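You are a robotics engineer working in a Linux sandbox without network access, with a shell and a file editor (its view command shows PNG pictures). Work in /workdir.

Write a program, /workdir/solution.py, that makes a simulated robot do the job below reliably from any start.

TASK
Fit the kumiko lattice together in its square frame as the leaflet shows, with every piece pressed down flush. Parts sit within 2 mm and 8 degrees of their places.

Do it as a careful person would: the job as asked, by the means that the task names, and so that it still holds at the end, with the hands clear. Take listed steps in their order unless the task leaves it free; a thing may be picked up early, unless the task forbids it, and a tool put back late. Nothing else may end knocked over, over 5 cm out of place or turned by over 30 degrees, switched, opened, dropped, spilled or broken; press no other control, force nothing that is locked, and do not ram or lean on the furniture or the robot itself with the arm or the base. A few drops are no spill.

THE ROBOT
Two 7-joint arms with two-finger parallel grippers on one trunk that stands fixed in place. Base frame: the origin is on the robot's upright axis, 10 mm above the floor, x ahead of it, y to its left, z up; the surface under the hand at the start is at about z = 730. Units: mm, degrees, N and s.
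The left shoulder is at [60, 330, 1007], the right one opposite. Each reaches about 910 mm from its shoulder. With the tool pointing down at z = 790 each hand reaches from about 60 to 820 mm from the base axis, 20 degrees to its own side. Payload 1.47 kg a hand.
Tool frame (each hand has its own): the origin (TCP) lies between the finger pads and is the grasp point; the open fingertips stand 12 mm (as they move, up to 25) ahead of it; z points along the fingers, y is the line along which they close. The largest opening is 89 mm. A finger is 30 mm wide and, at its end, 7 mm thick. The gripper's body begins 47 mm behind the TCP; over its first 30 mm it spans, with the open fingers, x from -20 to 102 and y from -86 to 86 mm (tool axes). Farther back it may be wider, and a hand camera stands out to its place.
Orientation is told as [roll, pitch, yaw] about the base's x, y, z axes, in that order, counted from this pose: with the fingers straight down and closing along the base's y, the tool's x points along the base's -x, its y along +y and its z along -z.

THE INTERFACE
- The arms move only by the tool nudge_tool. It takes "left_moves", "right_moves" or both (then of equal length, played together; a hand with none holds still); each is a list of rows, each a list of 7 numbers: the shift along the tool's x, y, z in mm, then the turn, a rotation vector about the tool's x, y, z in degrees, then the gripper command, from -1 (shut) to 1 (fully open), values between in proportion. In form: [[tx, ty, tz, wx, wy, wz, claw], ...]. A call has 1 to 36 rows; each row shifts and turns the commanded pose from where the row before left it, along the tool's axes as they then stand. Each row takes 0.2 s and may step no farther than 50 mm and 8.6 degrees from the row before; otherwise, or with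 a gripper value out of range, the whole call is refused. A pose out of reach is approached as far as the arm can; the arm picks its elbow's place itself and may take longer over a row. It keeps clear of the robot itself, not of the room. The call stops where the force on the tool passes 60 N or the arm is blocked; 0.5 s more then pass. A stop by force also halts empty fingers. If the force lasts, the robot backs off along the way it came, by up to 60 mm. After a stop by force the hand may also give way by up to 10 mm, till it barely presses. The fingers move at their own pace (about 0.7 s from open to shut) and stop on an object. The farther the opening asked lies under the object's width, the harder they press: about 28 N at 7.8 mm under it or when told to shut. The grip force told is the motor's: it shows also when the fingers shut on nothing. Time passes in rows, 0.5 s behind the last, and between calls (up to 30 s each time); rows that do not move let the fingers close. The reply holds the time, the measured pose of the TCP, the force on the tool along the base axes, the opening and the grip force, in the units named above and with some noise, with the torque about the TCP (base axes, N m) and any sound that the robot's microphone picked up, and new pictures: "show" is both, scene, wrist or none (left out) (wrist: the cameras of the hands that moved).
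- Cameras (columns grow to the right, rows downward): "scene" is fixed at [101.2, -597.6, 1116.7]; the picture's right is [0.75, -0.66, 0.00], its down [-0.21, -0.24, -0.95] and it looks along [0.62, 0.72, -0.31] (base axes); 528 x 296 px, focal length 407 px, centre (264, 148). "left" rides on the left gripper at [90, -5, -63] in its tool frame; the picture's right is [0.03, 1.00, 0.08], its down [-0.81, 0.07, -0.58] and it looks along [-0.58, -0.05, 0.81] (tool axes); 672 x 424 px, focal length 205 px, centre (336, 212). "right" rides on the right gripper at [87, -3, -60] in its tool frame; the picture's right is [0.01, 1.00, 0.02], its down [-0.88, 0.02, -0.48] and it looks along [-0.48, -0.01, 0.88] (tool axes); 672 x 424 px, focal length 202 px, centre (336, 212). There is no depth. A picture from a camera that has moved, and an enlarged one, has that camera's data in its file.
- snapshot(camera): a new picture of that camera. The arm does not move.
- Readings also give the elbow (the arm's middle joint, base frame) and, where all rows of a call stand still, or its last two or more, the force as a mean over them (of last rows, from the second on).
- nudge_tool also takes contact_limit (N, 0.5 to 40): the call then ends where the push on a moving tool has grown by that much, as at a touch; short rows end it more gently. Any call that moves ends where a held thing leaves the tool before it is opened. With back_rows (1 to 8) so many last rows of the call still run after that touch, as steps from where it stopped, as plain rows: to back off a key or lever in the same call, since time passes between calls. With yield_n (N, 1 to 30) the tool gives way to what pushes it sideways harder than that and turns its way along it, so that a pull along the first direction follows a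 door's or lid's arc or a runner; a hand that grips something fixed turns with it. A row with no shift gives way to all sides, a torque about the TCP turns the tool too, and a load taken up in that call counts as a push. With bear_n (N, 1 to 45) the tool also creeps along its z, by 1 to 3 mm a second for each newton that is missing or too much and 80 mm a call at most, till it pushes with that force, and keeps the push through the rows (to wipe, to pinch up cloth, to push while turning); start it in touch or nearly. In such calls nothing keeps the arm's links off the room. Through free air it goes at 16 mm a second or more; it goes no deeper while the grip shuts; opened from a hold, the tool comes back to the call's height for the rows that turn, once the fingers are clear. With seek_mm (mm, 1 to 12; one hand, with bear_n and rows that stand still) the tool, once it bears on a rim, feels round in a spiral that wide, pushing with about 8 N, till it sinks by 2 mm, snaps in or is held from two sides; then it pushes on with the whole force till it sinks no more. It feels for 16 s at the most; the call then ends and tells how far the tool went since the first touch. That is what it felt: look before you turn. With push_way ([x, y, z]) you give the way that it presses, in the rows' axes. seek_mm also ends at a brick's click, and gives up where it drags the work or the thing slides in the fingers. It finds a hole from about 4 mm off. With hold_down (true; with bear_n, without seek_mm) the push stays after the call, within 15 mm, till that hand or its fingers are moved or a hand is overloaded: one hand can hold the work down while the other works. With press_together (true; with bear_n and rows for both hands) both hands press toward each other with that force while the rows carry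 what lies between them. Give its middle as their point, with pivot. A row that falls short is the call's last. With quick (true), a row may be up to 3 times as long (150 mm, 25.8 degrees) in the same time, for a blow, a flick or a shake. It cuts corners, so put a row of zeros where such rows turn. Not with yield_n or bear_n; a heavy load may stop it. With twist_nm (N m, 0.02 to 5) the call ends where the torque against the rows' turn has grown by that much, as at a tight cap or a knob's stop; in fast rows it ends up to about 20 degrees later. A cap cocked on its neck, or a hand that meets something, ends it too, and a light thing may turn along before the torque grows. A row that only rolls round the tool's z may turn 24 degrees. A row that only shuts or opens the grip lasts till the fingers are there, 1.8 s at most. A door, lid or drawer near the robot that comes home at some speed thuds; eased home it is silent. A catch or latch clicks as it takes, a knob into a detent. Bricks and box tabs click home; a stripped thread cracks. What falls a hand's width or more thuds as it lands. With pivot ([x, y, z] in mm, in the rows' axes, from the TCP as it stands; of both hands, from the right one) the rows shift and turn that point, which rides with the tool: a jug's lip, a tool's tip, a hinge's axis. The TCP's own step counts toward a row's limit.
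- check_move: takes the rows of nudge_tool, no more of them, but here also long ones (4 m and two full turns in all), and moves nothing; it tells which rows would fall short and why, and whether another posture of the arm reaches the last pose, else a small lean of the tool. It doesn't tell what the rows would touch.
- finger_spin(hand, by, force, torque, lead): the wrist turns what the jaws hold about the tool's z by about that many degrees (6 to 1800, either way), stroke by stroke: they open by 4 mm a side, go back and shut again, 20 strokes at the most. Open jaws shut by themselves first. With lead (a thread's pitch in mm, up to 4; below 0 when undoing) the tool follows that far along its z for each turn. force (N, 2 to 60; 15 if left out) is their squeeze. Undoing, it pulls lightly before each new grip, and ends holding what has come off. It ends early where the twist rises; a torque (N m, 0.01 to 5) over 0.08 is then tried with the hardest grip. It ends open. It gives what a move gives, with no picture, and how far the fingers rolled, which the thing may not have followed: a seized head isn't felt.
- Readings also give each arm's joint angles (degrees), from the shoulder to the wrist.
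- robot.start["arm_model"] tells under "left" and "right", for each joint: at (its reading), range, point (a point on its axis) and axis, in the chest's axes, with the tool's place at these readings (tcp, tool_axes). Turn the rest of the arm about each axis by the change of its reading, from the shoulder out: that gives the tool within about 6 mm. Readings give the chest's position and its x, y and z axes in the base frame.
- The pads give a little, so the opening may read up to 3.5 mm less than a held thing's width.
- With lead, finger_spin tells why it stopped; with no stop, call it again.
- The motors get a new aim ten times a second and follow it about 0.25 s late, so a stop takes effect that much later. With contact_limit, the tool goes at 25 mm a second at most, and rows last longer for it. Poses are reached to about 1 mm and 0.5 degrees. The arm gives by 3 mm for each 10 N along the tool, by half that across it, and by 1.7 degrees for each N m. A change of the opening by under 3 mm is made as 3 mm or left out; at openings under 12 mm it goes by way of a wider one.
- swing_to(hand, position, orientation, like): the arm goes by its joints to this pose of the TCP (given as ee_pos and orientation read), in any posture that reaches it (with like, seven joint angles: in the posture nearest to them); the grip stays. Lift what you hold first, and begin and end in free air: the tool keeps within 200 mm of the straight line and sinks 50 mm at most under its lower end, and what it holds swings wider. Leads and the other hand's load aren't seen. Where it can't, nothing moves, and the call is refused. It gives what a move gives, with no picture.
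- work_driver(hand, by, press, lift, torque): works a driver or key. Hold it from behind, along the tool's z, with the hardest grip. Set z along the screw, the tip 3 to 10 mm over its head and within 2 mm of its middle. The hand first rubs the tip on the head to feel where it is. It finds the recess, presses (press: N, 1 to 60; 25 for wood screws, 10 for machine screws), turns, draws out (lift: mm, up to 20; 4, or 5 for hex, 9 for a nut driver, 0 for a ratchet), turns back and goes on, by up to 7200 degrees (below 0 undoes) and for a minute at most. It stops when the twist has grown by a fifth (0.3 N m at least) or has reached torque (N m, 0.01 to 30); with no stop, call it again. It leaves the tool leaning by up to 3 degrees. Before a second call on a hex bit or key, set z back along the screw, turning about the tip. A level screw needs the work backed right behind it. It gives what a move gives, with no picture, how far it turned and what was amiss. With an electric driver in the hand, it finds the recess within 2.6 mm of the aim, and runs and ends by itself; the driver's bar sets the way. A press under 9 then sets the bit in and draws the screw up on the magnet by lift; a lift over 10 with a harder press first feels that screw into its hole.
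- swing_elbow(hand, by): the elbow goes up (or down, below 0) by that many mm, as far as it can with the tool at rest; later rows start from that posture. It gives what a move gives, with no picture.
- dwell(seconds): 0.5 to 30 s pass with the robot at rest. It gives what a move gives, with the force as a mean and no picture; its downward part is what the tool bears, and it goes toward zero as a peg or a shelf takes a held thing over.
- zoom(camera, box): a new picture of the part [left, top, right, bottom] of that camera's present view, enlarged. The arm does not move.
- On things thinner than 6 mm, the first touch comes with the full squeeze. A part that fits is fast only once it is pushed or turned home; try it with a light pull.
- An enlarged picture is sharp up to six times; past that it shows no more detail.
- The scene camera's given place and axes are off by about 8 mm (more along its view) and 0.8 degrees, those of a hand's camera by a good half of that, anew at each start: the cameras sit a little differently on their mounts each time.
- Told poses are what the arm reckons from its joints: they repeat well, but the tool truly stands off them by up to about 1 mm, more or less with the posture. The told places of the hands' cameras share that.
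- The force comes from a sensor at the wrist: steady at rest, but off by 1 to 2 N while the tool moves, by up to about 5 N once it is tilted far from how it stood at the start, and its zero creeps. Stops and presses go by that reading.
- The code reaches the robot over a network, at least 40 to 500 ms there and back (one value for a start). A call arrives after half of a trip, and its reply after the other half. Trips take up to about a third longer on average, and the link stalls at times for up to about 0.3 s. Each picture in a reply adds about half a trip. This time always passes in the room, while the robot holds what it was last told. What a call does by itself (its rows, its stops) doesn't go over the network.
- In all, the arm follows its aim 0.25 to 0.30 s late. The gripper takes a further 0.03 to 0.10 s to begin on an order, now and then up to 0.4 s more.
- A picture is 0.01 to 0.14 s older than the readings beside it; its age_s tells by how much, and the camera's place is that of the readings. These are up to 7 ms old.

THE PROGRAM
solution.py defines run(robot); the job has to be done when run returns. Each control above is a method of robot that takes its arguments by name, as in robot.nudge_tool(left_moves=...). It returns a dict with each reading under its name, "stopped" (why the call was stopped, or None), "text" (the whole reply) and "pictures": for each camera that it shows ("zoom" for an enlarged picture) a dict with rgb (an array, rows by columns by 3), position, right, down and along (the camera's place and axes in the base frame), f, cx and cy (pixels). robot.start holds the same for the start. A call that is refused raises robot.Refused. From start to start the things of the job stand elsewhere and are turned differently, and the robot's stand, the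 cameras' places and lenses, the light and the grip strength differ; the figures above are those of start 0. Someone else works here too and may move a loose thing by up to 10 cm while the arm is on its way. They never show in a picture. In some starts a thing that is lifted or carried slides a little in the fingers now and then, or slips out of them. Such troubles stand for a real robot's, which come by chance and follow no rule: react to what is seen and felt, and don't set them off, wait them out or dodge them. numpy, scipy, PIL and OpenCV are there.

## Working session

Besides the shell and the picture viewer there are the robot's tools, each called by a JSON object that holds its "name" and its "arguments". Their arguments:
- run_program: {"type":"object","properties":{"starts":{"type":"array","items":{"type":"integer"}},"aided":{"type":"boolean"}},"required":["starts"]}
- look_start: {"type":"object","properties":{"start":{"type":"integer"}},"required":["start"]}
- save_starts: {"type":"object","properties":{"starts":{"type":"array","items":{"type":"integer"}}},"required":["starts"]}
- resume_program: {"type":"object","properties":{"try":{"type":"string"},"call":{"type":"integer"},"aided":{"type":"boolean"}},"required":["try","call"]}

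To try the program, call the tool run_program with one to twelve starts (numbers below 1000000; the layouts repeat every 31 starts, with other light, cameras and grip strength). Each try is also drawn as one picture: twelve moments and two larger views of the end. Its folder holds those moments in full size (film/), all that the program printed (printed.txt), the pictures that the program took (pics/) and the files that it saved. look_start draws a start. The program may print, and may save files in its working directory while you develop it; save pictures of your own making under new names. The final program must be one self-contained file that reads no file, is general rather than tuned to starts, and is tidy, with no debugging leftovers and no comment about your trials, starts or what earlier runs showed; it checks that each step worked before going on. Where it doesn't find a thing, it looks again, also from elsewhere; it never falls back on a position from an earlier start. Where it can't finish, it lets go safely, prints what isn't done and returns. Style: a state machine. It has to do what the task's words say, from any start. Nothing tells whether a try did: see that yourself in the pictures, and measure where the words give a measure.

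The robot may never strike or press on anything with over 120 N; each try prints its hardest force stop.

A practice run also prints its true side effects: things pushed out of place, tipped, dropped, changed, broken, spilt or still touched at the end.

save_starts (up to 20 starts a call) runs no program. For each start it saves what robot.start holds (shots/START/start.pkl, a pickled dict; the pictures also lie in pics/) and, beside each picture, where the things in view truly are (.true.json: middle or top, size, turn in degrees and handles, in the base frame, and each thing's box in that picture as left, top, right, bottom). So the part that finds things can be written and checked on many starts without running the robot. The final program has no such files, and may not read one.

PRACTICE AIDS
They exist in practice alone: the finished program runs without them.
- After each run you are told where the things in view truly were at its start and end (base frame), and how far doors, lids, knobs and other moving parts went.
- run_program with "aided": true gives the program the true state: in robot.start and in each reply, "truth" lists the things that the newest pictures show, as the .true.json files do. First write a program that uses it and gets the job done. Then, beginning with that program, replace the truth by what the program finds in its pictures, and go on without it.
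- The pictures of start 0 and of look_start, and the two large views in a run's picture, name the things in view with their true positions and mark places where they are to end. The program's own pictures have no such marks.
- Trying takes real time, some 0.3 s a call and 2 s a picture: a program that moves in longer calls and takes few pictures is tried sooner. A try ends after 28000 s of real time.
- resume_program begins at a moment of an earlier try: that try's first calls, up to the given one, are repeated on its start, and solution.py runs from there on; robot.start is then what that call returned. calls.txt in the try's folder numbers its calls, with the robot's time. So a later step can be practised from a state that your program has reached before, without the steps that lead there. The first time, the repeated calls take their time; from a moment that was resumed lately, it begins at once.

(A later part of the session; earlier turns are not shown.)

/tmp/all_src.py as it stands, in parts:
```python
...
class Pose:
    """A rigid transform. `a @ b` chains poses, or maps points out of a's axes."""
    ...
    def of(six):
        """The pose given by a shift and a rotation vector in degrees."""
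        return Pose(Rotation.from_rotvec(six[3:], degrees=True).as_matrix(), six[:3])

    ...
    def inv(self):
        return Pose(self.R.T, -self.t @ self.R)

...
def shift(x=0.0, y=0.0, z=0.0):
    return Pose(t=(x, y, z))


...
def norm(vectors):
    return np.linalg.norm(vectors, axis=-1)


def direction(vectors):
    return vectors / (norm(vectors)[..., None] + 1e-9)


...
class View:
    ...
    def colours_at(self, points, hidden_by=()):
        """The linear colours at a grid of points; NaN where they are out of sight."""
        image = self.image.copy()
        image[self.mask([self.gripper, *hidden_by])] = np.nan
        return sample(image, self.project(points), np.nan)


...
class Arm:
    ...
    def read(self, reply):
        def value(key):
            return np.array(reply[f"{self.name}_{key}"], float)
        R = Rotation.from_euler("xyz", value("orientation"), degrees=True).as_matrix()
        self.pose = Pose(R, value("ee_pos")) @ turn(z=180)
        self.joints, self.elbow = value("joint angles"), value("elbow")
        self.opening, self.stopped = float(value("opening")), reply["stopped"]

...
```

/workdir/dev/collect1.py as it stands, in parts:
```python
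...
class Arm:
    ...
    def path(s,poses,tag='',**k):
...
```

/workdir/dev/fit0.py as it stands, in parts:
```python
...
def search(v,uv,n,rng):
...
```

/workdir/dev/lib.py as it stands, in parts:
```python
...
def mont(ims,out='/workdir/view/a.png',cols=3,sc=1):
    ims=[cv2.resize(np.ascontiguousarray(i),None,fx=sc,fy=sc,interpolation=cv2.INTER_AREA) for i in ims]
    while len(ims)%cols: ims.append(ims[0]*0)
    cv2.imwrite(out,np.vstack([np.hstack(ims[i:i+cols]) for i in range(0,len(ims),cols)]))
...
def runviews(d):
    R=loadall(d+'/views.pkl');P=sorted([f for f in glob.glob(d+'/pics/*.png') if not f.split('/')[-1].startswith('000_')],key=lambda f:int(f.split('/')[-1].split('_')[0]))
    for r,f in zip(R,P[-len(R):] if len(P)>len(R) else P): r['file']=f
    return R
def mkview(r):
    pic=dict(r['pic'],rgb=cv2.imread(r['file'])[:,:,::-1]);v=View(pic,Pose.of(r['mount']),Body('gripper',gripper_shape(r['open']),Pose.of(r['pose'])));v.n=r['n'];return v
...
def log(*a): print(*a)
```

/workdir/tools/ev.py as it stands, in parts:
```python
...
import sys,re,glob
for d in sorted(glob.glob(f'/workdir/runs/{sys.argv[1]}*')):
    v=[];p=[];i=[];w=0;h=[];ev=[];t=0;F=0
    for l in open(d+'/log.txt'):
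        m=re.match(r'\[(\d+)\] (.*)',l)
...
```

```bash
cd /workdir; python3 tools/ev.py 041 | cut -c1-330; grep "RES press" runs/040_start327/log.txt | tr '\n' ' '; echo; grep -B9 -A8 "RES press -5" runs/040_start327/log.txt | sed 's/ q \[.*ey-\?[0-9]*//; s/, .push_way.: \[[^]]*\]//' | cut -c1-190; grep -h "RES press" runs/03[5-9]*/log.txt runs/04*/log.txt | awk '{print int($4+10.5)-10}' | sort -n | uniq -c
cd dev; cat > w2.py <<'E'
from lib import *
import re
ims=[]
for d in sorted(sum((glob.glob('/workdir/runs/'+a+'*') for a in sys.argv[1:]),[])):
    t=open(d+'/log.txt').read();R=runviews(d)
    m=re.search(r"leaflet \[(.*?)\] mat \[(.*?)\] \[(.*?)\]",t);l,mp,h=(np.array(x.split(),float) for x in m.groups())
    L=Pose.of(mp)@shift(h[0])@Pose.of(l)
    zz,yy=np.mgrid[400:0:-1.8,213:-213:-1.8];P=L@np.stack([0*zz,yy,zz],-1)
    V=[mkview(x) for x in R if x['n']<=54]
    sc=json.load(open(d+'/pics/000_scene.json')) if os.path.exists(d+'/pics/000_scene.json') else None
    best=np.zeros(P.shape);score=np.zeros(P.shape[:2])
    for v in V:
        c=v.colours_at(P);r=v.pose.t-P;s=np.nan_to_num(c[...,0]*0+v.focal*abs(direction(r)@L.R[:,0])/norm(r))*((v.pose.inv()@P)[...,2]>10)
        k=s>score;best[k]=c[k];score[k]=s[k]
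    im=(255*(best/np.percentile(best,97)).clip(0,1)**(1/2.2)).astype(np.uint8)[:,:,::-1].copy();cv2.putText(im,d[-3:],(5,15),0,.5,(0,255,0));ims.append(im)
mont(ims,cols=8)
E
python3 w2.py 037 040 041
```

```text
334 [502] 1093s F12 v0.50 p-0.8..0.3 i0.67/1.8 found17 rev1.00 => The lattice is complete.
335 [620] 1333s F13 v0.47 p-1.7..1.1 i0.64/1.8 found17 slid-2@92 {120 TROUBLE the piece slipped out of the fingers} found15 shove@171 found14 set_down@206 hand_over@217 set_down@228 found14 {563 NOTE halt 13 15 elbow gap 381} {565 NOTE halt 1 2 elbow gap 202} rev0.98 => The lattice is complete.
336 [595] 1188s F12 v0.58 p-0.7..0.3 i0.70/1.9 found17 set_down@243 {365 TROUBLE the piece slipped out of the fingers} found7 {398 TROUBLE the piece slipped out of the fingers} found7 slid-6@532 rev0.99 => The lattice is complete.
337 [509] 947s F12 v0.56 p-1.3..0.3 i0.62/1.6 found17 rev1.00 => The lattice is complete.
338 [508] 969s F12 v0.52 p-0.8..0.8 i0.68/1.4 found17 rev1.00 => The lattice is complete.
339 [552] 1026s F12 v0.53 p-0.7..0.5 i0.66/1.0 found17 set_down@209 set_down@253 set_down@297 rev0.99 => The lattice is complete.
340 [503] 940s F12 v0.44 p-1.2..0.4 i0.66/1.0 found17 rev0.96 => The lattice is complete.
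350 [520] 1132s F11 v0.60 p-0.7..0.4 i0.55/1.5 found17 set_down@367 rev0.84 => The lattice is complete.
[31] RES press -0.2 [102] RES press -4.7 [107] RES press -4.7 [134] RES press -4.1 [139] RES press -4.1 [162] RES press -4.3 [167] RES press -4.4 [192] RES press -4.6 [197] RES press -4.5 [222] RES press -0.1 [227] RES press -0.3 [250] RES press -0.5 [255] RES press -0.2 [278] RES press 0.0 [283] RES press -0.1 [307] RES press -0.4 [312] RES press 0.0 [339] RES press -4.8 [364] RES press -0.1 [387] RES press -0.0 [411] RES press 0.1 [434] RES press -0.6 [459] RES press -4.1 [482] RES press -4.5 [506] RES press -5.2 [531] RES press 0.1 
[499]   . l nudge 2  t 1125.3 [666.0, -101.2, 806.0] [0.7, 35.4, 132.6] F [1.3, -3.2, 2.5] M [0.14, 0.16, -0.02] op 56.1 g 0.1  
[500]   . l nudge 4  t 1127.1 [666.1, -100.0, 824.3] [0.7, 35.2, 132.6] F [0.3, -0.6, 1.3] M [0.19, 0.12, 0.02] op 56.1 g 0.1  
[500] STATE press right diamond
[501]   . l nudge 2  t 1128.6 [666.0, -100.2, 824.1] [0.7, 35.2, 132.6] F [0.3, -0.5, 1.2] M [0.16, 0.13, 0.0] op 41.1 g 0.0  
[502]   . l nudge 9  t 1131.4 [676.0, -110.4, 834.2] [-0.2, 12.1, 132.1] F [0.0, -0.3, 1.6] M [0.09, 0.06, 0.01] op 41.1 g 0.1  
[503]   . l nudge 10 {'contact_limit': 2.5} t 1134.4 [676.6, -109.4, 810.9] [0.0, 11.6, 132.7] F [0.1, -0.6, 1.6] M [0.13, 0.07, 0.02] op 41.1 g 0.1  
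[504]   . l nudge 6 {'bear_n': 10.0} t 1136.5 [677.5, -109.6, 809.1] [0.3, 11.8, 132.6] F [-3.2, 2.3, 9.4] M [0.11, 0.29, -0.07] op 41.6 g 1.2  
[505]   . l nudge 3  t 1138.1 [676.5, -109.5, 816.2] [0.3, 11.7, 132.6] F [-0.1, -0.4, 1.3] M [0.11, 0.03, 0.02] op 41.1 g 0.1  
[506]   . l nudge 2  t 1139.5 [677.3, -109.6, 825.2] [0.0, 12.2, 132.6] F [0.0, -0.2, 1.6] M [0.08, 0.05, 0.01] op 41.1 g 0.1  
[506] RES press -5.2
[506] STATE inspect right diamond
[507]   . l nudge 6  t 1142.1 [647.3, -78.5, 830.0] [0.0, 14.8, 132.5] F [-0.1, -0.3, 1.3] M [0.09, 0.05, 0.01] op 88.9 g 0.0  
[508]     fit fit_lattice frame 16 moved [ 1.32 -1.03  0.64  0.1   0.12  0.12] sup 0.77
[508]     fit inspect diamond 1 moved [-0.21 -0.18 -0.34  0.   -0.75  0.03] sup 0.90
[508] RES inspect [-0.21 -0.18 -0.34  0.   -0.75  0.03] 0.90
[508] STATE choose right diamond
[508] STATE approach ring
[508] plan R l0 d12 m0 c5.1 op 65.2 at [ 587.5 -430.5  758.3   -0.     0.     0. ]
      5 -5
      7 -4
     16 -2
    212 -1
    642 0
     48 1
```

View /workdir/view/a.png

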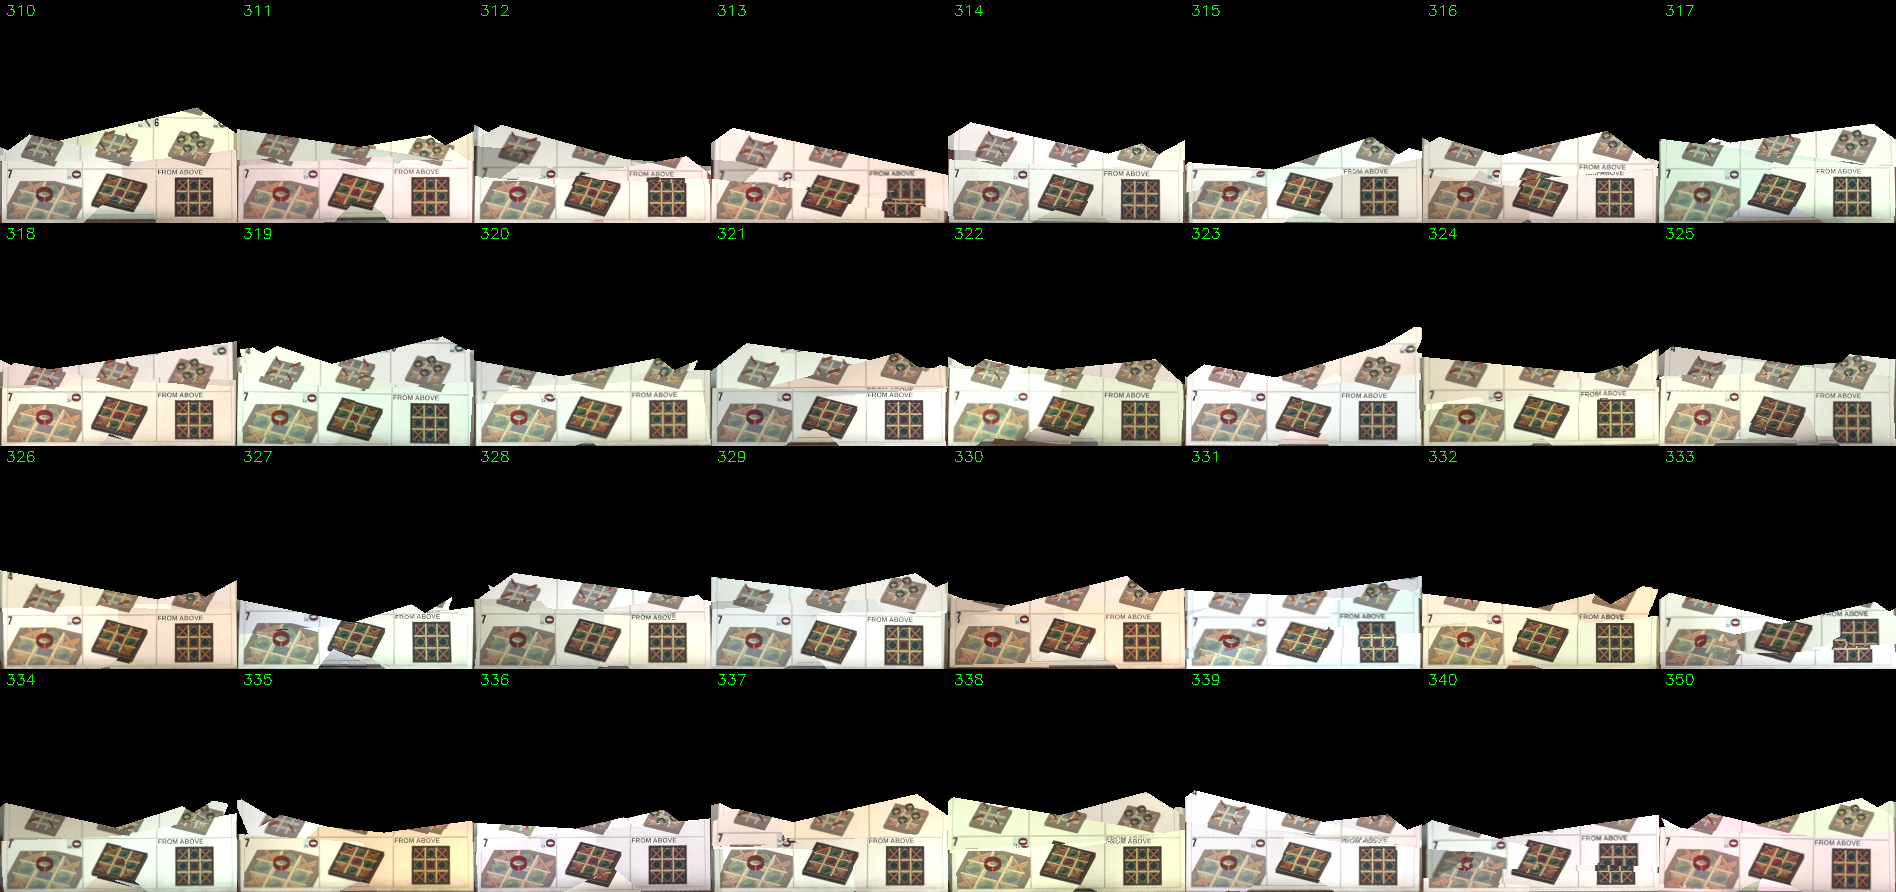

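```bash
cd /workdir; f=runs/040_start327/log.txt; grep -E "\] cal|leaflet" $f; awk -F'[][]' '$2>=25 && $2<=31' $f | sed 's/ q \[.*ey-\?[0-9]*//; s/, .push_way.: \[[^]]*\]//' | cut -c1-170;  awk -F'[][]' '$2>=78 && $2<=110' $f | sed 's/ q \[.*ey-\?[0-9]*//; s/, .push_way.: \[[^]]*\]//' | cut -c1-170; awk -F'[][]' '$2>=212 && $2<=229' $f | sed 's/ q \[.*ey-\?[0-9]*//; s/, .push_way.: \[[^]]*\]//' | cut -c1-170; sed -n 60,195p src/b_vision.py
```

```text
[24] cal 227.8277859715487 [672.15 -36.28 778.61   0.     0.    -2.51] [0.94 0.3  0.63 0.83 1.06 1.41 0.89 1.78]
[31] cal 227.89391208496886 [672.19 -36.3  778.41   0.     0.    -2.51] [0.94 0.29 0.65 0.79 1.08 1.41 0.9  1.78]
[51] leaflet [ 11.07 -11.82  -9.    -0.09  25.61   0.42] mat [679.34 -44.16 758.5    0.     0.    -6.5 ] [170. 355.]
[25]   . r nudge 13  t 76.6 [568.0, -32.5, 847.8] [0.0, 0.0, -179.8] F [0.4, 0.1, 0.1] M [-0.01, 0.07, 0.0] op 88.9 g 0.1  
[26]   . r nudge 2  t 78.5 [568.0, -32.5, 847.9] [0.0, 0.0, -179.8] F [0.4, 0.2, 0.1] M [-0.02, 0.05, 0.01] op 0.0 g 23.0  
[27]   . r nudge 6  t 80.7 [567.9, -31.5, 831.3] [0.0, 0.0, -179.8] F [-0.1, 0.1, -0.1] M [-0.01, -0.02, 0.0] op 0.0 g 22.9  
[28]   . r nudge 10 {'contact_limit': 2.5} t 83.8 [568.3, -31.2, 811.6] [0.0, 0.0, -179.8] F [-0.3, 0.1, 0.7] M [-0.04, -0.01, 0.0] op 0.0 g 22.9 S 10 (right hand): TOUCH
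[29]   . r nudge 6 {'bear_n': 5.0} t 86.0 [568.4, -31.0, 811.6] [-0.1, 0.3, -179.8] F [0.4, 0.4, 4.1] M [-0.08, -0.01, -0.01] op 0.0 g 22.7  
[30]   . r nudge 3  t 87.5 [567.7, -31.9, 823.4] [-0.1, 0.4, -179.8] F [0.2, 0.0, -0.2] M [0.0, 0.03, 0.01] op 0.0 g 22.2  
[31]   . r nudge 1  t 88.7 [568.3, -30.6, 826.6] [-0.1, 0.4, -179.8] F [0.2, -0.1, -0.4] M [0.01, 0.03, 0.0] op 0.0 g 23.0  
[31] RES press -0.2
[31] cal 227.89391208496886 [672.19 -36.3  778.41   0.     0.    -2.51] [0.94 0.29 0.65 0.79 1.08 1.41 0.9  1.78]
[31] STATE survey None
[78]   . l nudge 11  t 211.8 [408.4, 75.7, 999.2] [-0.2, 20.1, 179.7] F [0.3, -0.1, 0.4] M [0.04, 0.08, 0.01] op 88.9 g 0.1  
[79]     fit fit_lattice frame 1 moved [ 0.04  0.13 -1.03  0.02 -0.03 -0.02] sup 0.58
[79] found 17 [('c', 180, 0.56), ('c', 0, 0.53), ('c', 0, 0.49)] [('b', 90, 0.28), ('b', 180, 0.17)]
[79] STATE choose None
[79] STATE approach far long bar
[79] plan L l8 d15 m-74 c3.9 op 15.7 at [697.9 140.1 767.7   0.    0.   -6.2]
[80]   . l nudge 12  t 246.4 [621.5, 149.8, 819.9] [0.1, 8.0, 173.8] F [-0.3, 0.1, 0.6] M [0.0, -0.02, 0.0] op 15.6 g 0.0  
[81]     fit refit bar 1 moved [ 2.03 -0.34  0.03 -0.    0.    0.06] sup 0.76
[81]     fit refit bar 1 moved [ 2.01 -0.31  0.12 -0.08  0.33 -0.04] sup 0.77
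[81]     fit refit bar 1 moved [ 2.07 -0.32  0.2   0.1   0.01  0.07] sup 0.77
[81]     fit refit bar 1 moved [ 2.1  -0.31  0.13  0.95  0.14  0.04] sup 0.80
[81] RES seen 0.77
[81] STATE grasp far long bar
[82]   . l nudge 2  t 248.5 [623.8, 148.6, 817.9] [0.1, 8.0, 173.8] F [0.0, 0.0, 0.5] M [0.02, 0.03, 0.0] op 15.6 g 0.0  
[83]   . l nudge 3 {'contact_limit': 3.0} t 250.0 [624.1, 148.2, 806.5] [0.1, 8.0, 173.8] F [-0.3, 0.1, 0.3] M [0.0, -0.02, -0.01] op 15.6 g 0.0  
[84]   . l nudge 10 {'contact_limit': 3.0} t 253.0 [623.3, 149.5, 788.4] [-0.4, 8.1, 173.8] F [-0.1, 0.1, 0.6] M [-0.01, 0.01, 0.0] op 15.6 g 0.0  
[85]   . l nudge 2  t 254.6 [623.3, 149.6, 788.3] [-0.4, 8.1, 173.7] F [-0.3, -0.1, 0.8] M [0.01, -0.04, 0.0] op 9.2 g 27.9  
[86]   . l nudge 4  t 256.3 [623.3, 149.6, 795.6] [-0.5, 8.1, 173.7] F [-0.2, 0.1, 0.2] M [0.01, 0.0, 0.0] op 9.2 g 27.6  
[86] STATE carry far long bar
[87]   . l nudge 19  t 261.1 [709.7, 38.6, 832.0] [0.2, 7.7, 87.8] F [-0.4, 0.0, 0.4] M [0.01, -0.05, 0.0] op 9.2 g 28.2  
[88]   . l nudge 3 {'contact_limit': 2.5} t 262.6 [709.3, 37.8, 820.3] [0.0, 8.3, 87.2] F [-0.2, 0.0, 0.4] M [0.02, -0.01, 0.0] op 9.2 g 27.4  
[88] STATE line_up far long bar
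[90]     fit fit_lattice frame 1 moved [ 1.85 -2.88  0.14  0.02 -0.13 -0.13] sup 0.66
[90]     fit line_up bar 1 moved [ 0.08  1.82  0.37 -0.14 -0.23  0.32] sup 0.76
[90]     fit line_up bar 1 moved [ 0.07  1.84  3.43 -0.05 -1.53  0.39] sup 0.75
[90] held vs plan [ 0.63  1.82  0.27 -0.14 -0.23  0.32] off [-2.41 -0.22 21.94 -0.28 -0.55  0.15]
[90] STATE let_in far long bar
[91]   . l nudge 4  t 265.7 [709.3, 35.5, 819.2] [-0.2, 7.8, 87.2] F [-0.2, 0.1, 0.5] M [0.01, -0.01, -0.01] op 9.2 g 27.9  
[92]   . l nudge 14 {'contact_limit': 2.5} t 269.5 [709.5, 35.5, 799.6] [-0.2, 8.0, 87.2] F [-0.4, -0.3, 1.0] M [-0.08, -0.01, 0.0] op 9.2 g 27.7  
[92] RES sank to [-0.22  0.15  0.84 -0.08 -0.25  0.18]
[92] STATE release far long bar
[93]   . l nudge 3 {'bear_n': 3.0} t 271.1 [709.4, 35.2, 799.5] [-0.3, 8.0, 87.2] F [-1.4, 0.2, 2.4] M [-0.25, 0.04, 0.0] op 9.2 g 28.1  
[94]   . l nudge 3 {'bear_n': 3.0} t 272.6 [709.5, 35.2, 799.4] [-0.1, 7.8, 86.9] F [-2.7, -0.6, 3.3] M [-0.42, 0.03, 0.12] op 8.8 g 28.4  
[95]   . l nudge 2  t 274.2 [709.8, 35.7, 798.1] [-0.3, 7.3, 86.9] F [-0.3, 0.0, 0.4] M [0.01, -0.03, 0.0] op 12.8 g 0.0  
[96]   . l nudge 4  t 276.0 [709.9, 35.5, 817.7] [-0.3, 7.3, 86.9] F [-0.3, 0.0, 0.5] M [0.01, -0.04, 0.0] op 12.8 g 0.1  
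[96] STATE press far long bar
[97]   . l nudge 2  t 277.5 [710.0, 35.7, 817.5] [-0.3, 7.3, 86.9] F [-0.4, -0.1, 0.6] M [0.02, -0.05, 0.01] op 0.0 g 23.2  
[98]   . l nudge 12  t 280.9 [708.3, -103.1, 835.1] [0.2, 18.0, 131.8] F [0.0, -0.5, 0.7] M [0.1, 0.03, 0.01] op 0.0 g 22.4  
[99]   . l nudge 10 {'contact_limit': 2.5} t 283.9 [710.1, -103.0, 810.8] [-0.3, 17.7, 131.7] F [-0.1, -0.2, 0.5] M [0.06, 0.03, 0.0] op 0.0 g 22.2  
[100]   . l nudge 6 {'bear_n': 10.0} t 286.0 [710.6, -103.4, 810.6] [-0.3, 18.3, 131.8] F [-2.7, 1.2, 10.0] M [0.17, 0.18, 0.0] op 0.0 g 22.8  
[101]   . l nudge 3  t 287.6 [709.1, -103.6, 816.1] [-0.2, 18.0, 131.7] F [-0.2, -0.3, 0.2] M [0.06, 0.01, 0.01] op 0.0 g 22.9  
[102]   . l nudge 2  t 288.9 [711.5, -103.4, 826.1] [-0.2, 18.1, 131.7] F [-0.1, -0.3, 0.6] M [0.08, 0.04, 0.0] op 0.0 g 22.7  
[102] RES press -4.7
[103]   . l nudge 8  t 291.5 [717.0, 5.1, 833.1] [-0.1, 6.3, 132.1] F [-0.1, -0.1, 0.7] M [0.03, 0.0, -0.01] op 0.0 g 22.2  
[104]   . l nudge 10 {'contact_limit': 2.5} t 294.5 [719.1, 4.4, 809.1] [0.0, 6.3, 131.5] F [-0.2, -0.2, 0.3] M [0.02, 0.0, 0.0] op 0.0 g 22.6  
[105]   . l nudge 6 {'bear_n': 10.0} t 296.7 [720.2, 4.5, 808.6] [-0.4, 6.1, 131.6] F [-2.4, 0.7, 10.7] M [0.1, 0.19, -0.03] op 0.0 g 22.2  
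[106]   . l nudge 3  t 298.3 [719.7, 4.7, 814.7] [-0.4, 6.1, 131.6] F [-0.1, -0.2, 0.6] M [0.03, 0.01, -0.01] op 0.0 g 23.0  
[107]   . l nudge 2  t 299.6 [719.7, 4.8, 824.3] [-0.4, 6.1, 131.6] F [-0.4, -0.2, 0.8] M [0.04, -0.04, 0.0] op 0.0 g 23.0  
[107] RES press -4.7
[107] STATE inspect far long bar
[108]   . l nudge 7  t 302.6 [685.4, -16.8, 829.7] [0.3, 14.8, 131.8] F [-0.2, -0.3, 0.7] M [0.06, 0.01, 0.01] op 88.9 g 0.0  
[109]     fit fit_lattice frame 1 moved [-0.21  2.22  0.17  0.09  0.    0.11] sup 0.66
[109]     fit inspect bar 1 moved [0.22 0.19 0.59 0.06 0.05 0.01] sup 0.77
[109] RES inspect [0.22 0.19 0.59 0.06 0.05 0.01] 0.77
[109] STATE choose far long bar
[109] STATE approach near long bar
[109] plan L l0 d15 m-8 c1.6 op 17.9 at [704.  112.3 767.7   0.    0.   -5.5]
[110]   . l swing 0  t 305.0 [685.7, -16.5, 830.1] [0.3, 14.8, 131.9] F [-0.4, -0.6, 0.6] M [0.11, -0.02, 0.01] op 88.9 g 0.0  
[212]     fit fit_lattice frame 5 moved [ 0.19 -0.54  1.08 -0.09 -0.15  0.13] sup 0.58
[212]     fit line_up cross 1 moved [ 0.66 -0.08  0.51  0.3  -0.04  0.4 ] sup 0.58
[212]     fit line_up cross 1 moved [ 0.79 -0.01  3.88  0.26 -0.26  0.35] sup 0.58
[212] held vs plan [ 0.67 -0.08  0.94  0.3  -0.04  0.4 ] off [ 0.92  0.57 22.39  0.56 -0.1  -0.01]
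[212] STATE let_in far left lower cross piece
[213]   . r nudge 3  t 528.0 [737.1, 21.6, 820.1] [0.6, 14.9, -137.8] F [0.6, 0.3, 0.0] M [-0.04, 0.09, 0.0] op 6.8 g 28.0  
[214]   . r nudge 10 {'contact_limit': 2.5} t 531.0 [737.4, 21.9, 807.0] [0.5, 14.9, -137.8] F [0.8, 0.3, -0.1] M [-0.02, 0.1, 0.01] op 6.8 g 28.0  
[214] RES sank to [ 0.16 -0.32  6.86 -0.02  0.1   0.04]
[214] STATE release far left lower cross piece
[215]   . r nudge 2  t 532.4 [737.4, 21.9, 807.0] [0.6, 14.9, -137.8] F [0.7, 0.3, 0.1] M [-0.05, 0.1, 0.01] op 12.3 g 0.0  
[216]   . r nudge 4  t 534.1 [737.5, 22.1, 825.9] [0.6, 14.9, -137.8] F [0.7, 0.4, -0.2] M [-0.06, 0.09, 0.0] op 12.3 g 0.0  
[216] STATE press far left lower cross piece
[217]   . r nudge 2  t 535.7 [737.5, 22.1, 825.8] [0.6, 14.9, -137.8] F [0.7, 0.3, -0.1] M [-0.05, 0.1, 0.01] op 0.0 g 19.6  
[218]   . r nudge 6  t 537.9 [733.4, 17.8, 835.3] [0.0, 12.2, -137.5] F [1.2, 0.3, -0.3] M [-0.03, 0.16, 0.02] op 0.0 g 19.6  
[219]   . r nudge 10 {'contact_limit': 2.5} t 541.0 [734.2, 18.2, 815.1] [0.0, 12.1, -138.0] F [1.0, 0.2, 1.3] M [-0.04, 0.17, 0.02] op 0.0 g 22.0 S 10 (right hand): TOUC
[220]   . r nudge 6 {'bear_n': 10.0} t 543.1 [733.9, 18.4, 815.2] [0.1, 12.1, -138.0] F [-0.7, -1.0, 9.3] M [-0.11, 0.27, 0.01] op 0.0 g 22.2  
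[221]   . r nudge 3  t 544.7 [733.2, 18.3, 820.2] [0.0, 12.0, -138.0] F [1.0, 0.1, -0.3] M [-0.02, 0.14, 0.02] op 0.0 g 19.9  
[222]   . r nudge 2  t 546.0 [734.4, 17.8, 830.8] [0.1, 12.1, -138.0] F [1.1, 0.4, 0.0] M [-0.07, 0.16, 0.0] op 0.0 g 20.3  
[222] RES press -0.1
[223]   . r nudge 7  t 548.4 [761.3, 44.4, 836.5] [0.0, 23.8, -138.0] F [0.9, 0.5, 0.1] M [-0.08, 0.12, 0.01] op 0.0 g 20.0  
[224]   . r nudge 10 {'contact_limit': 2.5} t 551.5 [761.5, 44.0, 816.8] [0.0, 23.8, -138.0] F [0.8, 0.4, 0.8] M [-0.07, 0.11, 0.01] op 0.0 g 21.9 S 10 (right hand): TOUC
[225]   . r nudge 6 {'bear_n': 10.0} t 553.6 [762.6, 44.5, 816.5] [0.1, 24.3, -138.0] F [-2.3, -1.4, 9.6] M [-0.15, 0.24, 0.01] op 0.0 g 21.9  
[226]   . r nudge 3  t 555.4 [760.8, 44.4, 820.8] [0.1, 24.2, -138.0] F [1.0, 0.5, 0.0] M [-0.08, 0.13, 0.01] op 0.0 g 19.9  
[227]   . r nudge 2  t 556.7 [762.5, 44.3, 831.7] [0.1, 24.2, -138.0] F [0.9, 0.4, -0.2] M [-0.05, 0.11, 0.02] op 0.0 g 20.6  
[227] RES press -0.3
[227] STATE inspect far left lower cross piece
[228]   . r nudge 7  t 559.7 [717.7, 3.7, 830.8] [-0.1, 15.2, -138.1] F [1.0, 0.1, 0.0] M [-0.01, 0.14, 0.03] op 88.9 g 0.0  
[229]     fit fit_lattice frame 5 moved [-0.04 -0.47  1.16 -0.1  -0.19  0.05] sup 0.68
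[229]     fit inspect cross 1 moved [-0.21  0.51  0.89 -0.23 -0.56  0.38] sup 0.76
[229] RES inspect [-0.21  0.51  0.89 -0.23 -0.56  0.38] 0.76
[229] STATE choose far left lower cross piece
[229] STATE approach far right lower cross piece
[229] plan R l8 d15 m-2 c2.0 op 15.7 at [ 705.5 -189.6  767.6   -0.    -0.     7.4]
    point = point + body.pose.t
    to_eye = direction(view.pose.t - point)
    facing = np.sort([dot(a, to_eye), dot(b, to_eye)], 0)
    crease = facing[0] > 0
    keep = (facing[1] > 0) & ~(crease & ((dot(a, b) > 0.9) | (facing[0] < 0.07)))
    keep[keep] = view.sees((point + 0.15 * (a + b))[keep], bodies)
    for other in bodies:
        if other is not body:
            into = other.pose.inv()
            for probe in (point + 1.3 * a - 0.8 * b, point + 1.3 * b - 0.8 * a):
                keep[keep] = ~other.shape.contains(into @ probe[keep])
    return point[keep], along[keep], np.where(crease, 0.5, 1.0)[keep]


def edge_candidates(view, pixels, across, reach):
    """Offsets along `across` and strengths (0 to 1) of the picture's edges near the pixels."""
    offsets = np.arange(-reach - 1.5, reach + 1.6, 0.5)
    along = across[:, None, ::-1] * (1, -1)
    line = pixels[:, None] + offsets[:, None] * across[:, None]
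    rows = np.array([sample(view.image, line + k * along) for k in (-1.5, 0, 1.5)])
    profile = rows.mean(0)
    slope = norm(profile[:, 4:] - profile[:, :-4])
    before, here, after = slope[:, :-2], slope[:, 1:-1], slope[:, 2:]
    place = offsets[3:-3] + (0.25 * (before - after) / np.minimum(before - 2 * here + after, -1e-9)).clip(-1, 1)
    tone = 255 * rows ** (1 / 2.2)
    contrast = norm((tone[:, :, 6:] - tone[:, :, :-6]).mean(0)) - norm(tone[2] - tone[0])[:, 3:-3]
    contrast = np.where((here >= before) & (here > after), (contrast - 2).clip(0), 0)
    best = np.argsort(-contrast, 1)[:, :4]
    contrast = np.take_along_axis(contrast, best, 1)
    return np.take_along_axis(place, best, 1), contrast / (contrast + 10)


def fit(views, group, others, spread, slop=0.15, axes=None):
    """Move the bodies of `group`, as one, till their edges lie on edges in the views.

    `spread` is how far off they may be: shift and turn in `axes`, or else in the first body's.
    `slop` is by how many mm the views may disagree with each other.
    Returns the share of their visible edges that the pictures bear out.
    """
    spread, total = np.array(spread, float), np.zeros(6)
    scatter = np.random.default_rng(0).normal(size=(96, 6)) * (np.arange(96) > 0)[:, None]
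    support, pivot = 0.0, group[0].pose.inv() @ (axes or group[0].pose)
    for doubt in (1.0, 0.5, 0.0):
        anchor, found = group[0].pose @ pivot, []
        for view, body in itertools.product(views, group):
            point, along, weight = visible_edges(view, body, [*group, *others])
            if not len(point):
                continue
            pixels = view.project(point)
            across = direction(view.project(point + 0.1 * along) - pixels)[:, ::-1] * (1, -1)
            rate = np.stack([dot(view.project(point + 0.01 * axis) - pixels, across) for axis in anchor.R.T], 1) / 0.01
            jacobian = np.c_[rate, np.radians(np.cross(anchor.inv() @ point, rate))] * spread
            noise = np.hypot(0.5, slop * norm(rate))[:, None]
            reach = min(45, 3 + round(2.5 * doubt * np.percentile(norm(jacobian), 75)))
            place, strength = edge_candidates(view, pixels, across, reach)
            found.append((jacobian / noise, place / noise, strength, weight))
        if not found:
            return 0.0
        jacobian, place, strength, weight = (np.concatenate(part).astype(np.float32) for part in zip(*found))
        steps = scatter * doubt if doubt else scatter[:1]
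        products = (jacobian[:, :, None] * jacobian[:, None]).reshape(-1, 36)
        for blur in (0.5, 0.4, 0.3, 0.2, 0.15, 0.1, 0.05, 0, 0, 0):
            width = np.hypot(1 + 2 * blur, blur * doubt * norm(jacobian))[:, None]
            miss = (place - (steps.astype(np.float32) @ jacobian.T)[..., None]) / width
            agreement = strength * np.exp(-0.5 * np.minimum(miss ** 2, 50))
            pull = 0.2 * agreement * weight[:, None] / width ** 2
            normal = (pull.sum(2) @ products).reshape(-1, 6, 6) + np.eye(6)
            steps = np.linalg.solve(normal, (dot(pull, place) @ jacobian - total)[..., None])[..., 0]
        score = agreement.max(2) @ weight
        best = np.argmax(0.3 * score - 0.5 * norm(steps + total) ** 2)
        total += steps[best]
        move = anchor @ Pose.of(steps[best] * spread) @ anchor.inv()
        for body in group:
            body.pose = move @ body.pose
        support = float(score[best] / weight.sum())
    return support


class Grid:
    """A top view's raster: rows run along the base's x, columns along its y."""

    def __init__(self, low, high, step):
        self.low, self.step = np.array(low, float), step
        self.xy = np.stack(np.meshgrid(*(np.arange(a, b, step) for a, b in zip(low, high)), indexing="ij"), -1)

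    def at_height(self, z):
        return np.dstack([self.xy, np.full(self.xy.shape[:2], z)])

    def paint(self, image, points, value):
        cells = ((points[:, :2] - self.low) / self.step * 16).round().astype(np.int32)
        cv2.fillConvexPoly(image, cv2.convexHull(cells[:, ::-1].copy()), value, cv2.LINE_AA, 4)


def spot_frame(view, unit, heights):
    """The frame's rough pose, at one of these heights, from its blue floor inside a brown rail."""
    grid, best = Grid((330, -420), (1000, 420), 3.0), (-np.inf, None)
    patch = Grid((-150, -150), (151, 151), 3.0).xy / unit
    for z in heights:
        colour = chroma(view.colours_at(grid.at_height(z)))
        blueness = colour[..., 1] - colour[..., 0]
        blueness = np.nan_to_num(np.tanh(blueness))
        for yaw in range(-45, 45, 3):
            radius = abs(turned(patch, -yaw)).max(-1)
            floor, rail = radius < FRAME_IN - 4, (radius > FRAME_IN) & (radius < FRAME_OUT)
            rim, around = floor & (radius > FRAME_IN - 24), (radius > FRAME_OUT + 2) & (radius < FRAME_OUT + 12)
            kernel = sum(gain * zone / zone.sum() for gain, zone in ((1, floor), (1, rim), (1, around), (-3, rail)))
            score = cv2.filter2D(blueness, -1, kernel, borderType=cv2.BORDER_CONSTANT)
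            if score.max() > best[0]:
                x, y = grid.xy.reshape(-1, 2)[score.argmax()]
                best = score.max(), shift(x, y, z) @ turn(z=yaw)
    return best[1]


def solve_calibration(sightings, top=None):
    """Solve for the kit's unit, the frame's pose and each camera's seat on its hand.

    A sighting is (hand index, view, the frame in camera axes and kit units).
    `top` is the height at which the frame's top was felt.
    Also returns how far, in mm, each sighting misses the solution.
    """
    def unpack(x):
        return x[0], shift(*x[1:4]) @ turn(z=x[4]), [Pose.of(x[5:11]), Pose.of(x[11:17])]

    def misses(x):
        unit, frame, mounts = unpack(x)
        return np.array([(frame.inv() @ view.told @ mounts[hand] @ Pose(seen.R, seen.t * unit)).six()
                         for hand, view, seen in sightings])

    def residuals(x):
        felt = 0 if top is None else (x[3] + x[0] * HEIGHT / 2 - top) / 0.2
        return np.r_[(misses(x) / np.repeat([0.4, 0.12], 3)).ravel(), x[5:] / np.repeat([6, 0.6, 6, 0.6], 3), felt]

    _, view, seen = sightings[0]
    first = view.told @ Pose(seen.R, seen.t * USUAL_UNIT)
    x = least_squares(residuals, np.r_[USUAL_UNIT, first.t, first.yaw(), np.zeros(12)], x_scale="jac").x
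    return (*unpack(x), norm(misses(x)[:, :3]))
```

```bash
cd /workdir; python3 - <<'E'
import re,glob,numpy as np
T={322:(707,-41,763),323:(709,-43,759),324:(705,-108,764),325:(685,-45,766),326:(674,-71,774),327:(673,-39,774),328:(681,-32,772),329:(673,-2,763),330:(699,-47,772),331:(624,33,758),332:(687,13,772),333:(639,-4,765),334:(669,-170,772),335:(644,0,773),336:(687,51,770),337:(690,-71,777),338:(686,6,766),339:(694,74,763),340:(581,-25,776),350:(682,-31,772)}
for d in sorted(glob.glob('runs/0[234]*/log.txt')):
    t=open(d).read();s=int(d.split('start')[1].split('/')[0]);C=re.findall(r"cal (\S+) \[(.*?)\] \[(.*?)\]",t)
    if len(C)<2: continue
    P={'l':[],'r':[]};h=None;g=None
    for l in t.split('\n'):
        m=re.match(r'\[\d+\]\s+\. (\w)',l)
        if m: h=m[1]
        if 'RES press' in l:
            if g is None: g=(h,float(l.split()[-1]))
            else: P[h].append(float(l.split()[-1]))
    p=np.array(C[-1][1].split(),float)[:3]
    print(d[5:-8],len(C),'gauge',g,'L %.1f R %.1f'%(np.median(P['l'] or [9]),np.median(P['r'] or [9])),'err',(p-T[s]).round(1) if s in T else '','miss',C[-1][2])
E
```

```text
020_start249 2 gauge ('l', 0.3) L -0.2 R 0.2 err  miss 0.39 0.23 0.79 0.41 0.66 0.47 0.82 0.49 0.58
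020_start250 2 gauge ('r', -0.1) L -0.3 R 0.0 err  miss 0.31 0.31 0.34 0.09 0.34 0.19 0.21 0.25 0.14
020_start252 2 gauge ('r', 0.0) L 0.0 R -0.1 err  miss 0.44 0.22 0.34 0.05 0.21 0.3  0.2  0.25 0.13
020_start254 2 gauge ('l', -1.3) L -0.1 R 1.8 err  miss 0.5  0.41 0.61 0.64 0.39 0.59 0.54 0.97 1.04
021_start248 2 gauge ('l', 0.7) L 0.2 R -0.6 err  miss 0.59 0.76 0.93 0.86 1.28 0.38 1.09 0.65 0.38
021_start253 2 gauge ('r', 0.0) L 0.2 R -0.2 err  miss 0.5  0.42 0.95 0.5  0.16 0.43 0.84 0.99 0.58
021_start256 2 gauge ('l', 0.8) L -0.1 R -1.0 err  miss 0.53 0.3  0.22 0.42 0.13 0.22 0.55 0.1  0.4 
021_start259 2 gauge ('l', 0.7) L -0.2 R -1.4 err  miss 0.46 0.19 0.74 0.98 0.41 0.48 0.89 0.76 0.56
022_start12 2 gauge ('r', 0.7) L -0.5 R -0.2 err  miss 0.49 0.27 0.73 0.77 0.67 0.2  0.55 0.3  0.15
022_start13 2 gauge ('r', -0.8) L 0.7 R -0.5 err  miss 0.52 0.42 0.96 0.47 0.66 0.17 0.46 0.7  0.41
022_start14 2 gauge ('r', -0.2) L 0.1 R -0.3 err  miss 0.52 0.1  0.15 0.31 0.4  0.11 0.17 0.28 0.21
022_start15 2 gauge ('r', 0.2) L -0.2 R -0.1 err  miss 0.09 0.14 0.22 0.11 0.26 0.19 0.27 0.07 0.2 
022_start16 2 gauge ('r', -0.1) L -0.1 R -0.2 err  miss 0.27 0.24 0.62 0.68 0.29 0.36 0.68 0.58 0.17
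022_start17 2 gauge ('r', 0.6) L -0.1 R -0.3 err  miss 0.3  0.38 0.59 0.19 0.28 0.06 0.45 0.41 0.2 
026_start43 2 gauge ('r', -0.4) L 0.6 R -0.7 err  miss 0.41 0.55 0.9  0.32 0.93 0.39 1.17 0.58 1.02
026_start45 2 gauge ('r', -0.3) L 0.4 R -0.2 err  miss 0.23 0.12 0.39 0.49 0.26 0.26 0.31 0.33 0.32
026_start46 2 gauge ('r', -0.3) L 0.7 R 0.1 err  miss 0.16 0.16 0.67 0.51 0.51 0.5  0.51 0.34 0.2 
026_start47 2 gauge ('r', 0.0) L -0.2 R -0.2 err  miss 0.2  0.22 0.36 0.04 0.23 0.38 0.27 0.24 0.21
031_start21 2 gauge ('l', 0.3) L 0.0 R -0.4 err  miss 0.29 0.17 0.39 0.38 0.09 0.08 0.31 0.38 0.48
035_start29 2 gauge ('l', 0.9) L -0.3 R -0.1 err  miss 0.38 0.1  0.32 0.38 0.41 0.18 0.14 0.45 0.33
036_start52 2 gauge ('l', -0.2) L -0.4 R 0.4 err  miss 0.32 0.17 0.23 0.29 0.35 0.3  0.47 0.39 0.35
036_start59 2 gauge ('l', 0.8) L -0.2 R -0.5 err  miss 0.37 0.18 0.14 0.26 0.09 0.18 0.32 0.17 0.27
037_start310 2 gauge ('l', -0.5) L -0.3 R -0.6 err  miss 0.11 0.28 0.64 0.39 0.29 0.51 0.17 0.46
037_start311 2 gauge ('l', 0.4) L -0.2 R -0.4 err  miss 0.36 0.16 0.52 0.3  0.27 0.09 0.15 0.32 0.31
037_start312 2 gauge ('r', 0.5) L -0.2 R -0.4 err  miss 0.46 0.19 0.13 0.35 0.24 0.17 0.34 0.18 0.19
037_start313 2 gauge ('r', 0.5) L 0.1 R -0.4 err  miss 0.21 0.37 0.53 0.68 0.32 0.4  0.81 0.52 0.47
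037_start314 2 gauge ('r', 0.4) L -0.4 R -0.3 err  miss 0.13 0.12 0.31 0.2  0.39 0.22 0.13 0.24 0.28
037_start315 2 gauge ('r', 1.2) L -1.3 R -0.3 err  miss 0.22 0.56 0.8  1.08 0.74 0.5  0.96 0.89 0.78
037_start316 2 gauge ('l', 0.4) L -0.5 R -0.5 err  miss 0.36 0.27 0.35 0.25 0.09 0.06 0.26 0.14 0.22
037_start317 2 gauge ('l', 0.8) L 0.1 R -1.0 err  miss 0.72 0.27 0.52 0.29 0.67 0.21 0.57 0.31 0.24
037_start318 2 gauge ('r', 0.5) L -0.3 R 0.1 err  miss 0.37 0.22 0.33 0.46 0.53 0.22 0.55 0.47 0.33
037_start319 2 gauge ('r', 0.0) L -0.1 R -0.3 err  miss 0.32 0.12 0.17 0.27 0.29 0.1  0.25 0.27 0.15
037_start320 2 gauge ('r', 0.6) L -1.7 R -0.2 err  miss 0.21 0.45 0.98 0.59 0.68 0.34 0.79 0.8  0.53
037_start321 2 gauge ('l', -0.2) L -0.5 R -0.1 err  miss 0.34 0.12 0.35 0.21 0.28 0.28 0.4  0.22 0.58
040_start322 2 gauge ('r', 0.8) L -0.4 R -0.2 err [ 0.1  0.8 -0.2] miss 0.38 0.12 0.5  0.15 0.29 0.23 0.35 0.26 0.17
040_start323 2 gauge ('r', 0.9) L -1.2 R -0.2 err [-0.4  0.5  0.4] miss 0.73 0.36 1.16 0.55 0.58 0.3  0.76 0.78 0.55
040_start324 2 gauge ('r', -0.2) L 0.2 R -0.7 err [-0.7 -0.2 -0.5] miss 0.18 0.24 0.45 0.32 0.4  0.15 0.53 0.3  0.27
040_start325 2 gauge ('r', 0.1) L -0.6 R 0.1 err [ 0.2  0.4 -0.5] miss 0.33 0.24 0.59 0.07 0.34 0.3  0.32 0.24 0.34
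040_start326 2 gauge ('r', 1.0) L -1.1 R -0.2 err [-0.8  0.8 -0.1] miss 0.41 0.2  0.96 1.04 0.82 0.63 0.89 0.87 0.4 
040_start327 2 gauge ('r', -0.2) L -4.5 R -0.1 err [-0.8  2.7  4.4] miss 0.94 0.29 0.65 0.79 1.08 1.41 0.9  1.78
040_start328 2 gauge ('r', 0.6) L -1.2 R -0.3 err [ 0.3 -0.   0.9] miss 0.33 0.21 0.72 0.32 0.29 0.31 0.7  0.55 0.16
040_start329 2 gauge ('r', 0.8) L -0.8 R -0.4 err [ 0.  -0.1  0.6] miss 0.32 0.21 0.38 0.35 0.4  0.24 0.49 0.41 0.1 
040_start330 2 gauge ('r', 0.4) L -0.3 R 0.0 err [ 0.3  0.2 -0.1] miss 0.17 0.15 0.34 0.23 0.35 0.21 0.25 0.38 0.37
040_start331 2 gauge ('l', -0.3) L -0.2 R 0.3 err [-0.4  0.4  0. ] miss 0.36 0.21 0.37 0.33 0.21 0.38 0.48 0.34 0.25
040_start332 2 gauge ('l', 0.2) L -0.2 R -0.3 err [-0.   0.6  0.6] miss 0.41 0.31 0.66 0.55 0.38 0.06 0.79 0.56 0.46
040_start333 2 gauge ('r', -1.6) L 0.3 R 0.6 err [-0.2 -0.4 -0.5] miss 0.54 0.47 0.68 0.35 0.19 0.73 0.56 0.52 0.51
041_start334 2 gauge ('r', -0.0) L 0.1 R -0.3 err [-0.1  1.2  0. ] miss 0.22 0.33 0.48 0.5  0.48 0.12 0.51 0.45 0.32
041_start335 2 gauge ('r', 1.1) L -0.6 R -0.5 err [-0.8 -0.3  0.3] miss 0.94 0.32 1.15 0.9  0.81 0.51 0.77 0.53 0.22
041_start336 2 gauge ('l', 0.1) L -0.1 R 0.0 err [-0.4 -0.2 -0.7] miss 0.3  0.27 0.41 0.46 0.39 0.25 0.43 0.45 0.37
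041_start337 2 gauge ('r', 0.3) L -1.1 R -0.3 err [-0.1  0.1  0.3] miss 0.32 0.28 0.33 0.44 0.47 0.24 0.31 0.32 0.34
041_start338 2 gauge ('l', 0.8) L -0.3 R -0.6 err [-0.1 -0.4 -0.3] miss 0.32 0.34 0.5  0.51 0.43 0.12 0.64 0.75 0.26
041_start339 2 gauge ('l', -0.7) L -0.2 R 0.1 err [-0.3 -0.5 -0.6] miss 0.26 0.32 0.63 0.26 0.16 0.17 0.38 0.51 0.4 
041_start340 2 gauge ('r', 0.4) L -0.8 R -0.2 err [-0.5  1.4  0.4] miss 0.29 0.24 0.57 0.86 0.41 0.41 0.66 0.51 0.5 
041_start350 2 gauge ('r', -0.3) L -0.3 R -0.3 err [-0.   0.  -0.2] miss 0.22 0.19 0.23 0.26 0.21 0.1  0.12 0.27 0.21
```

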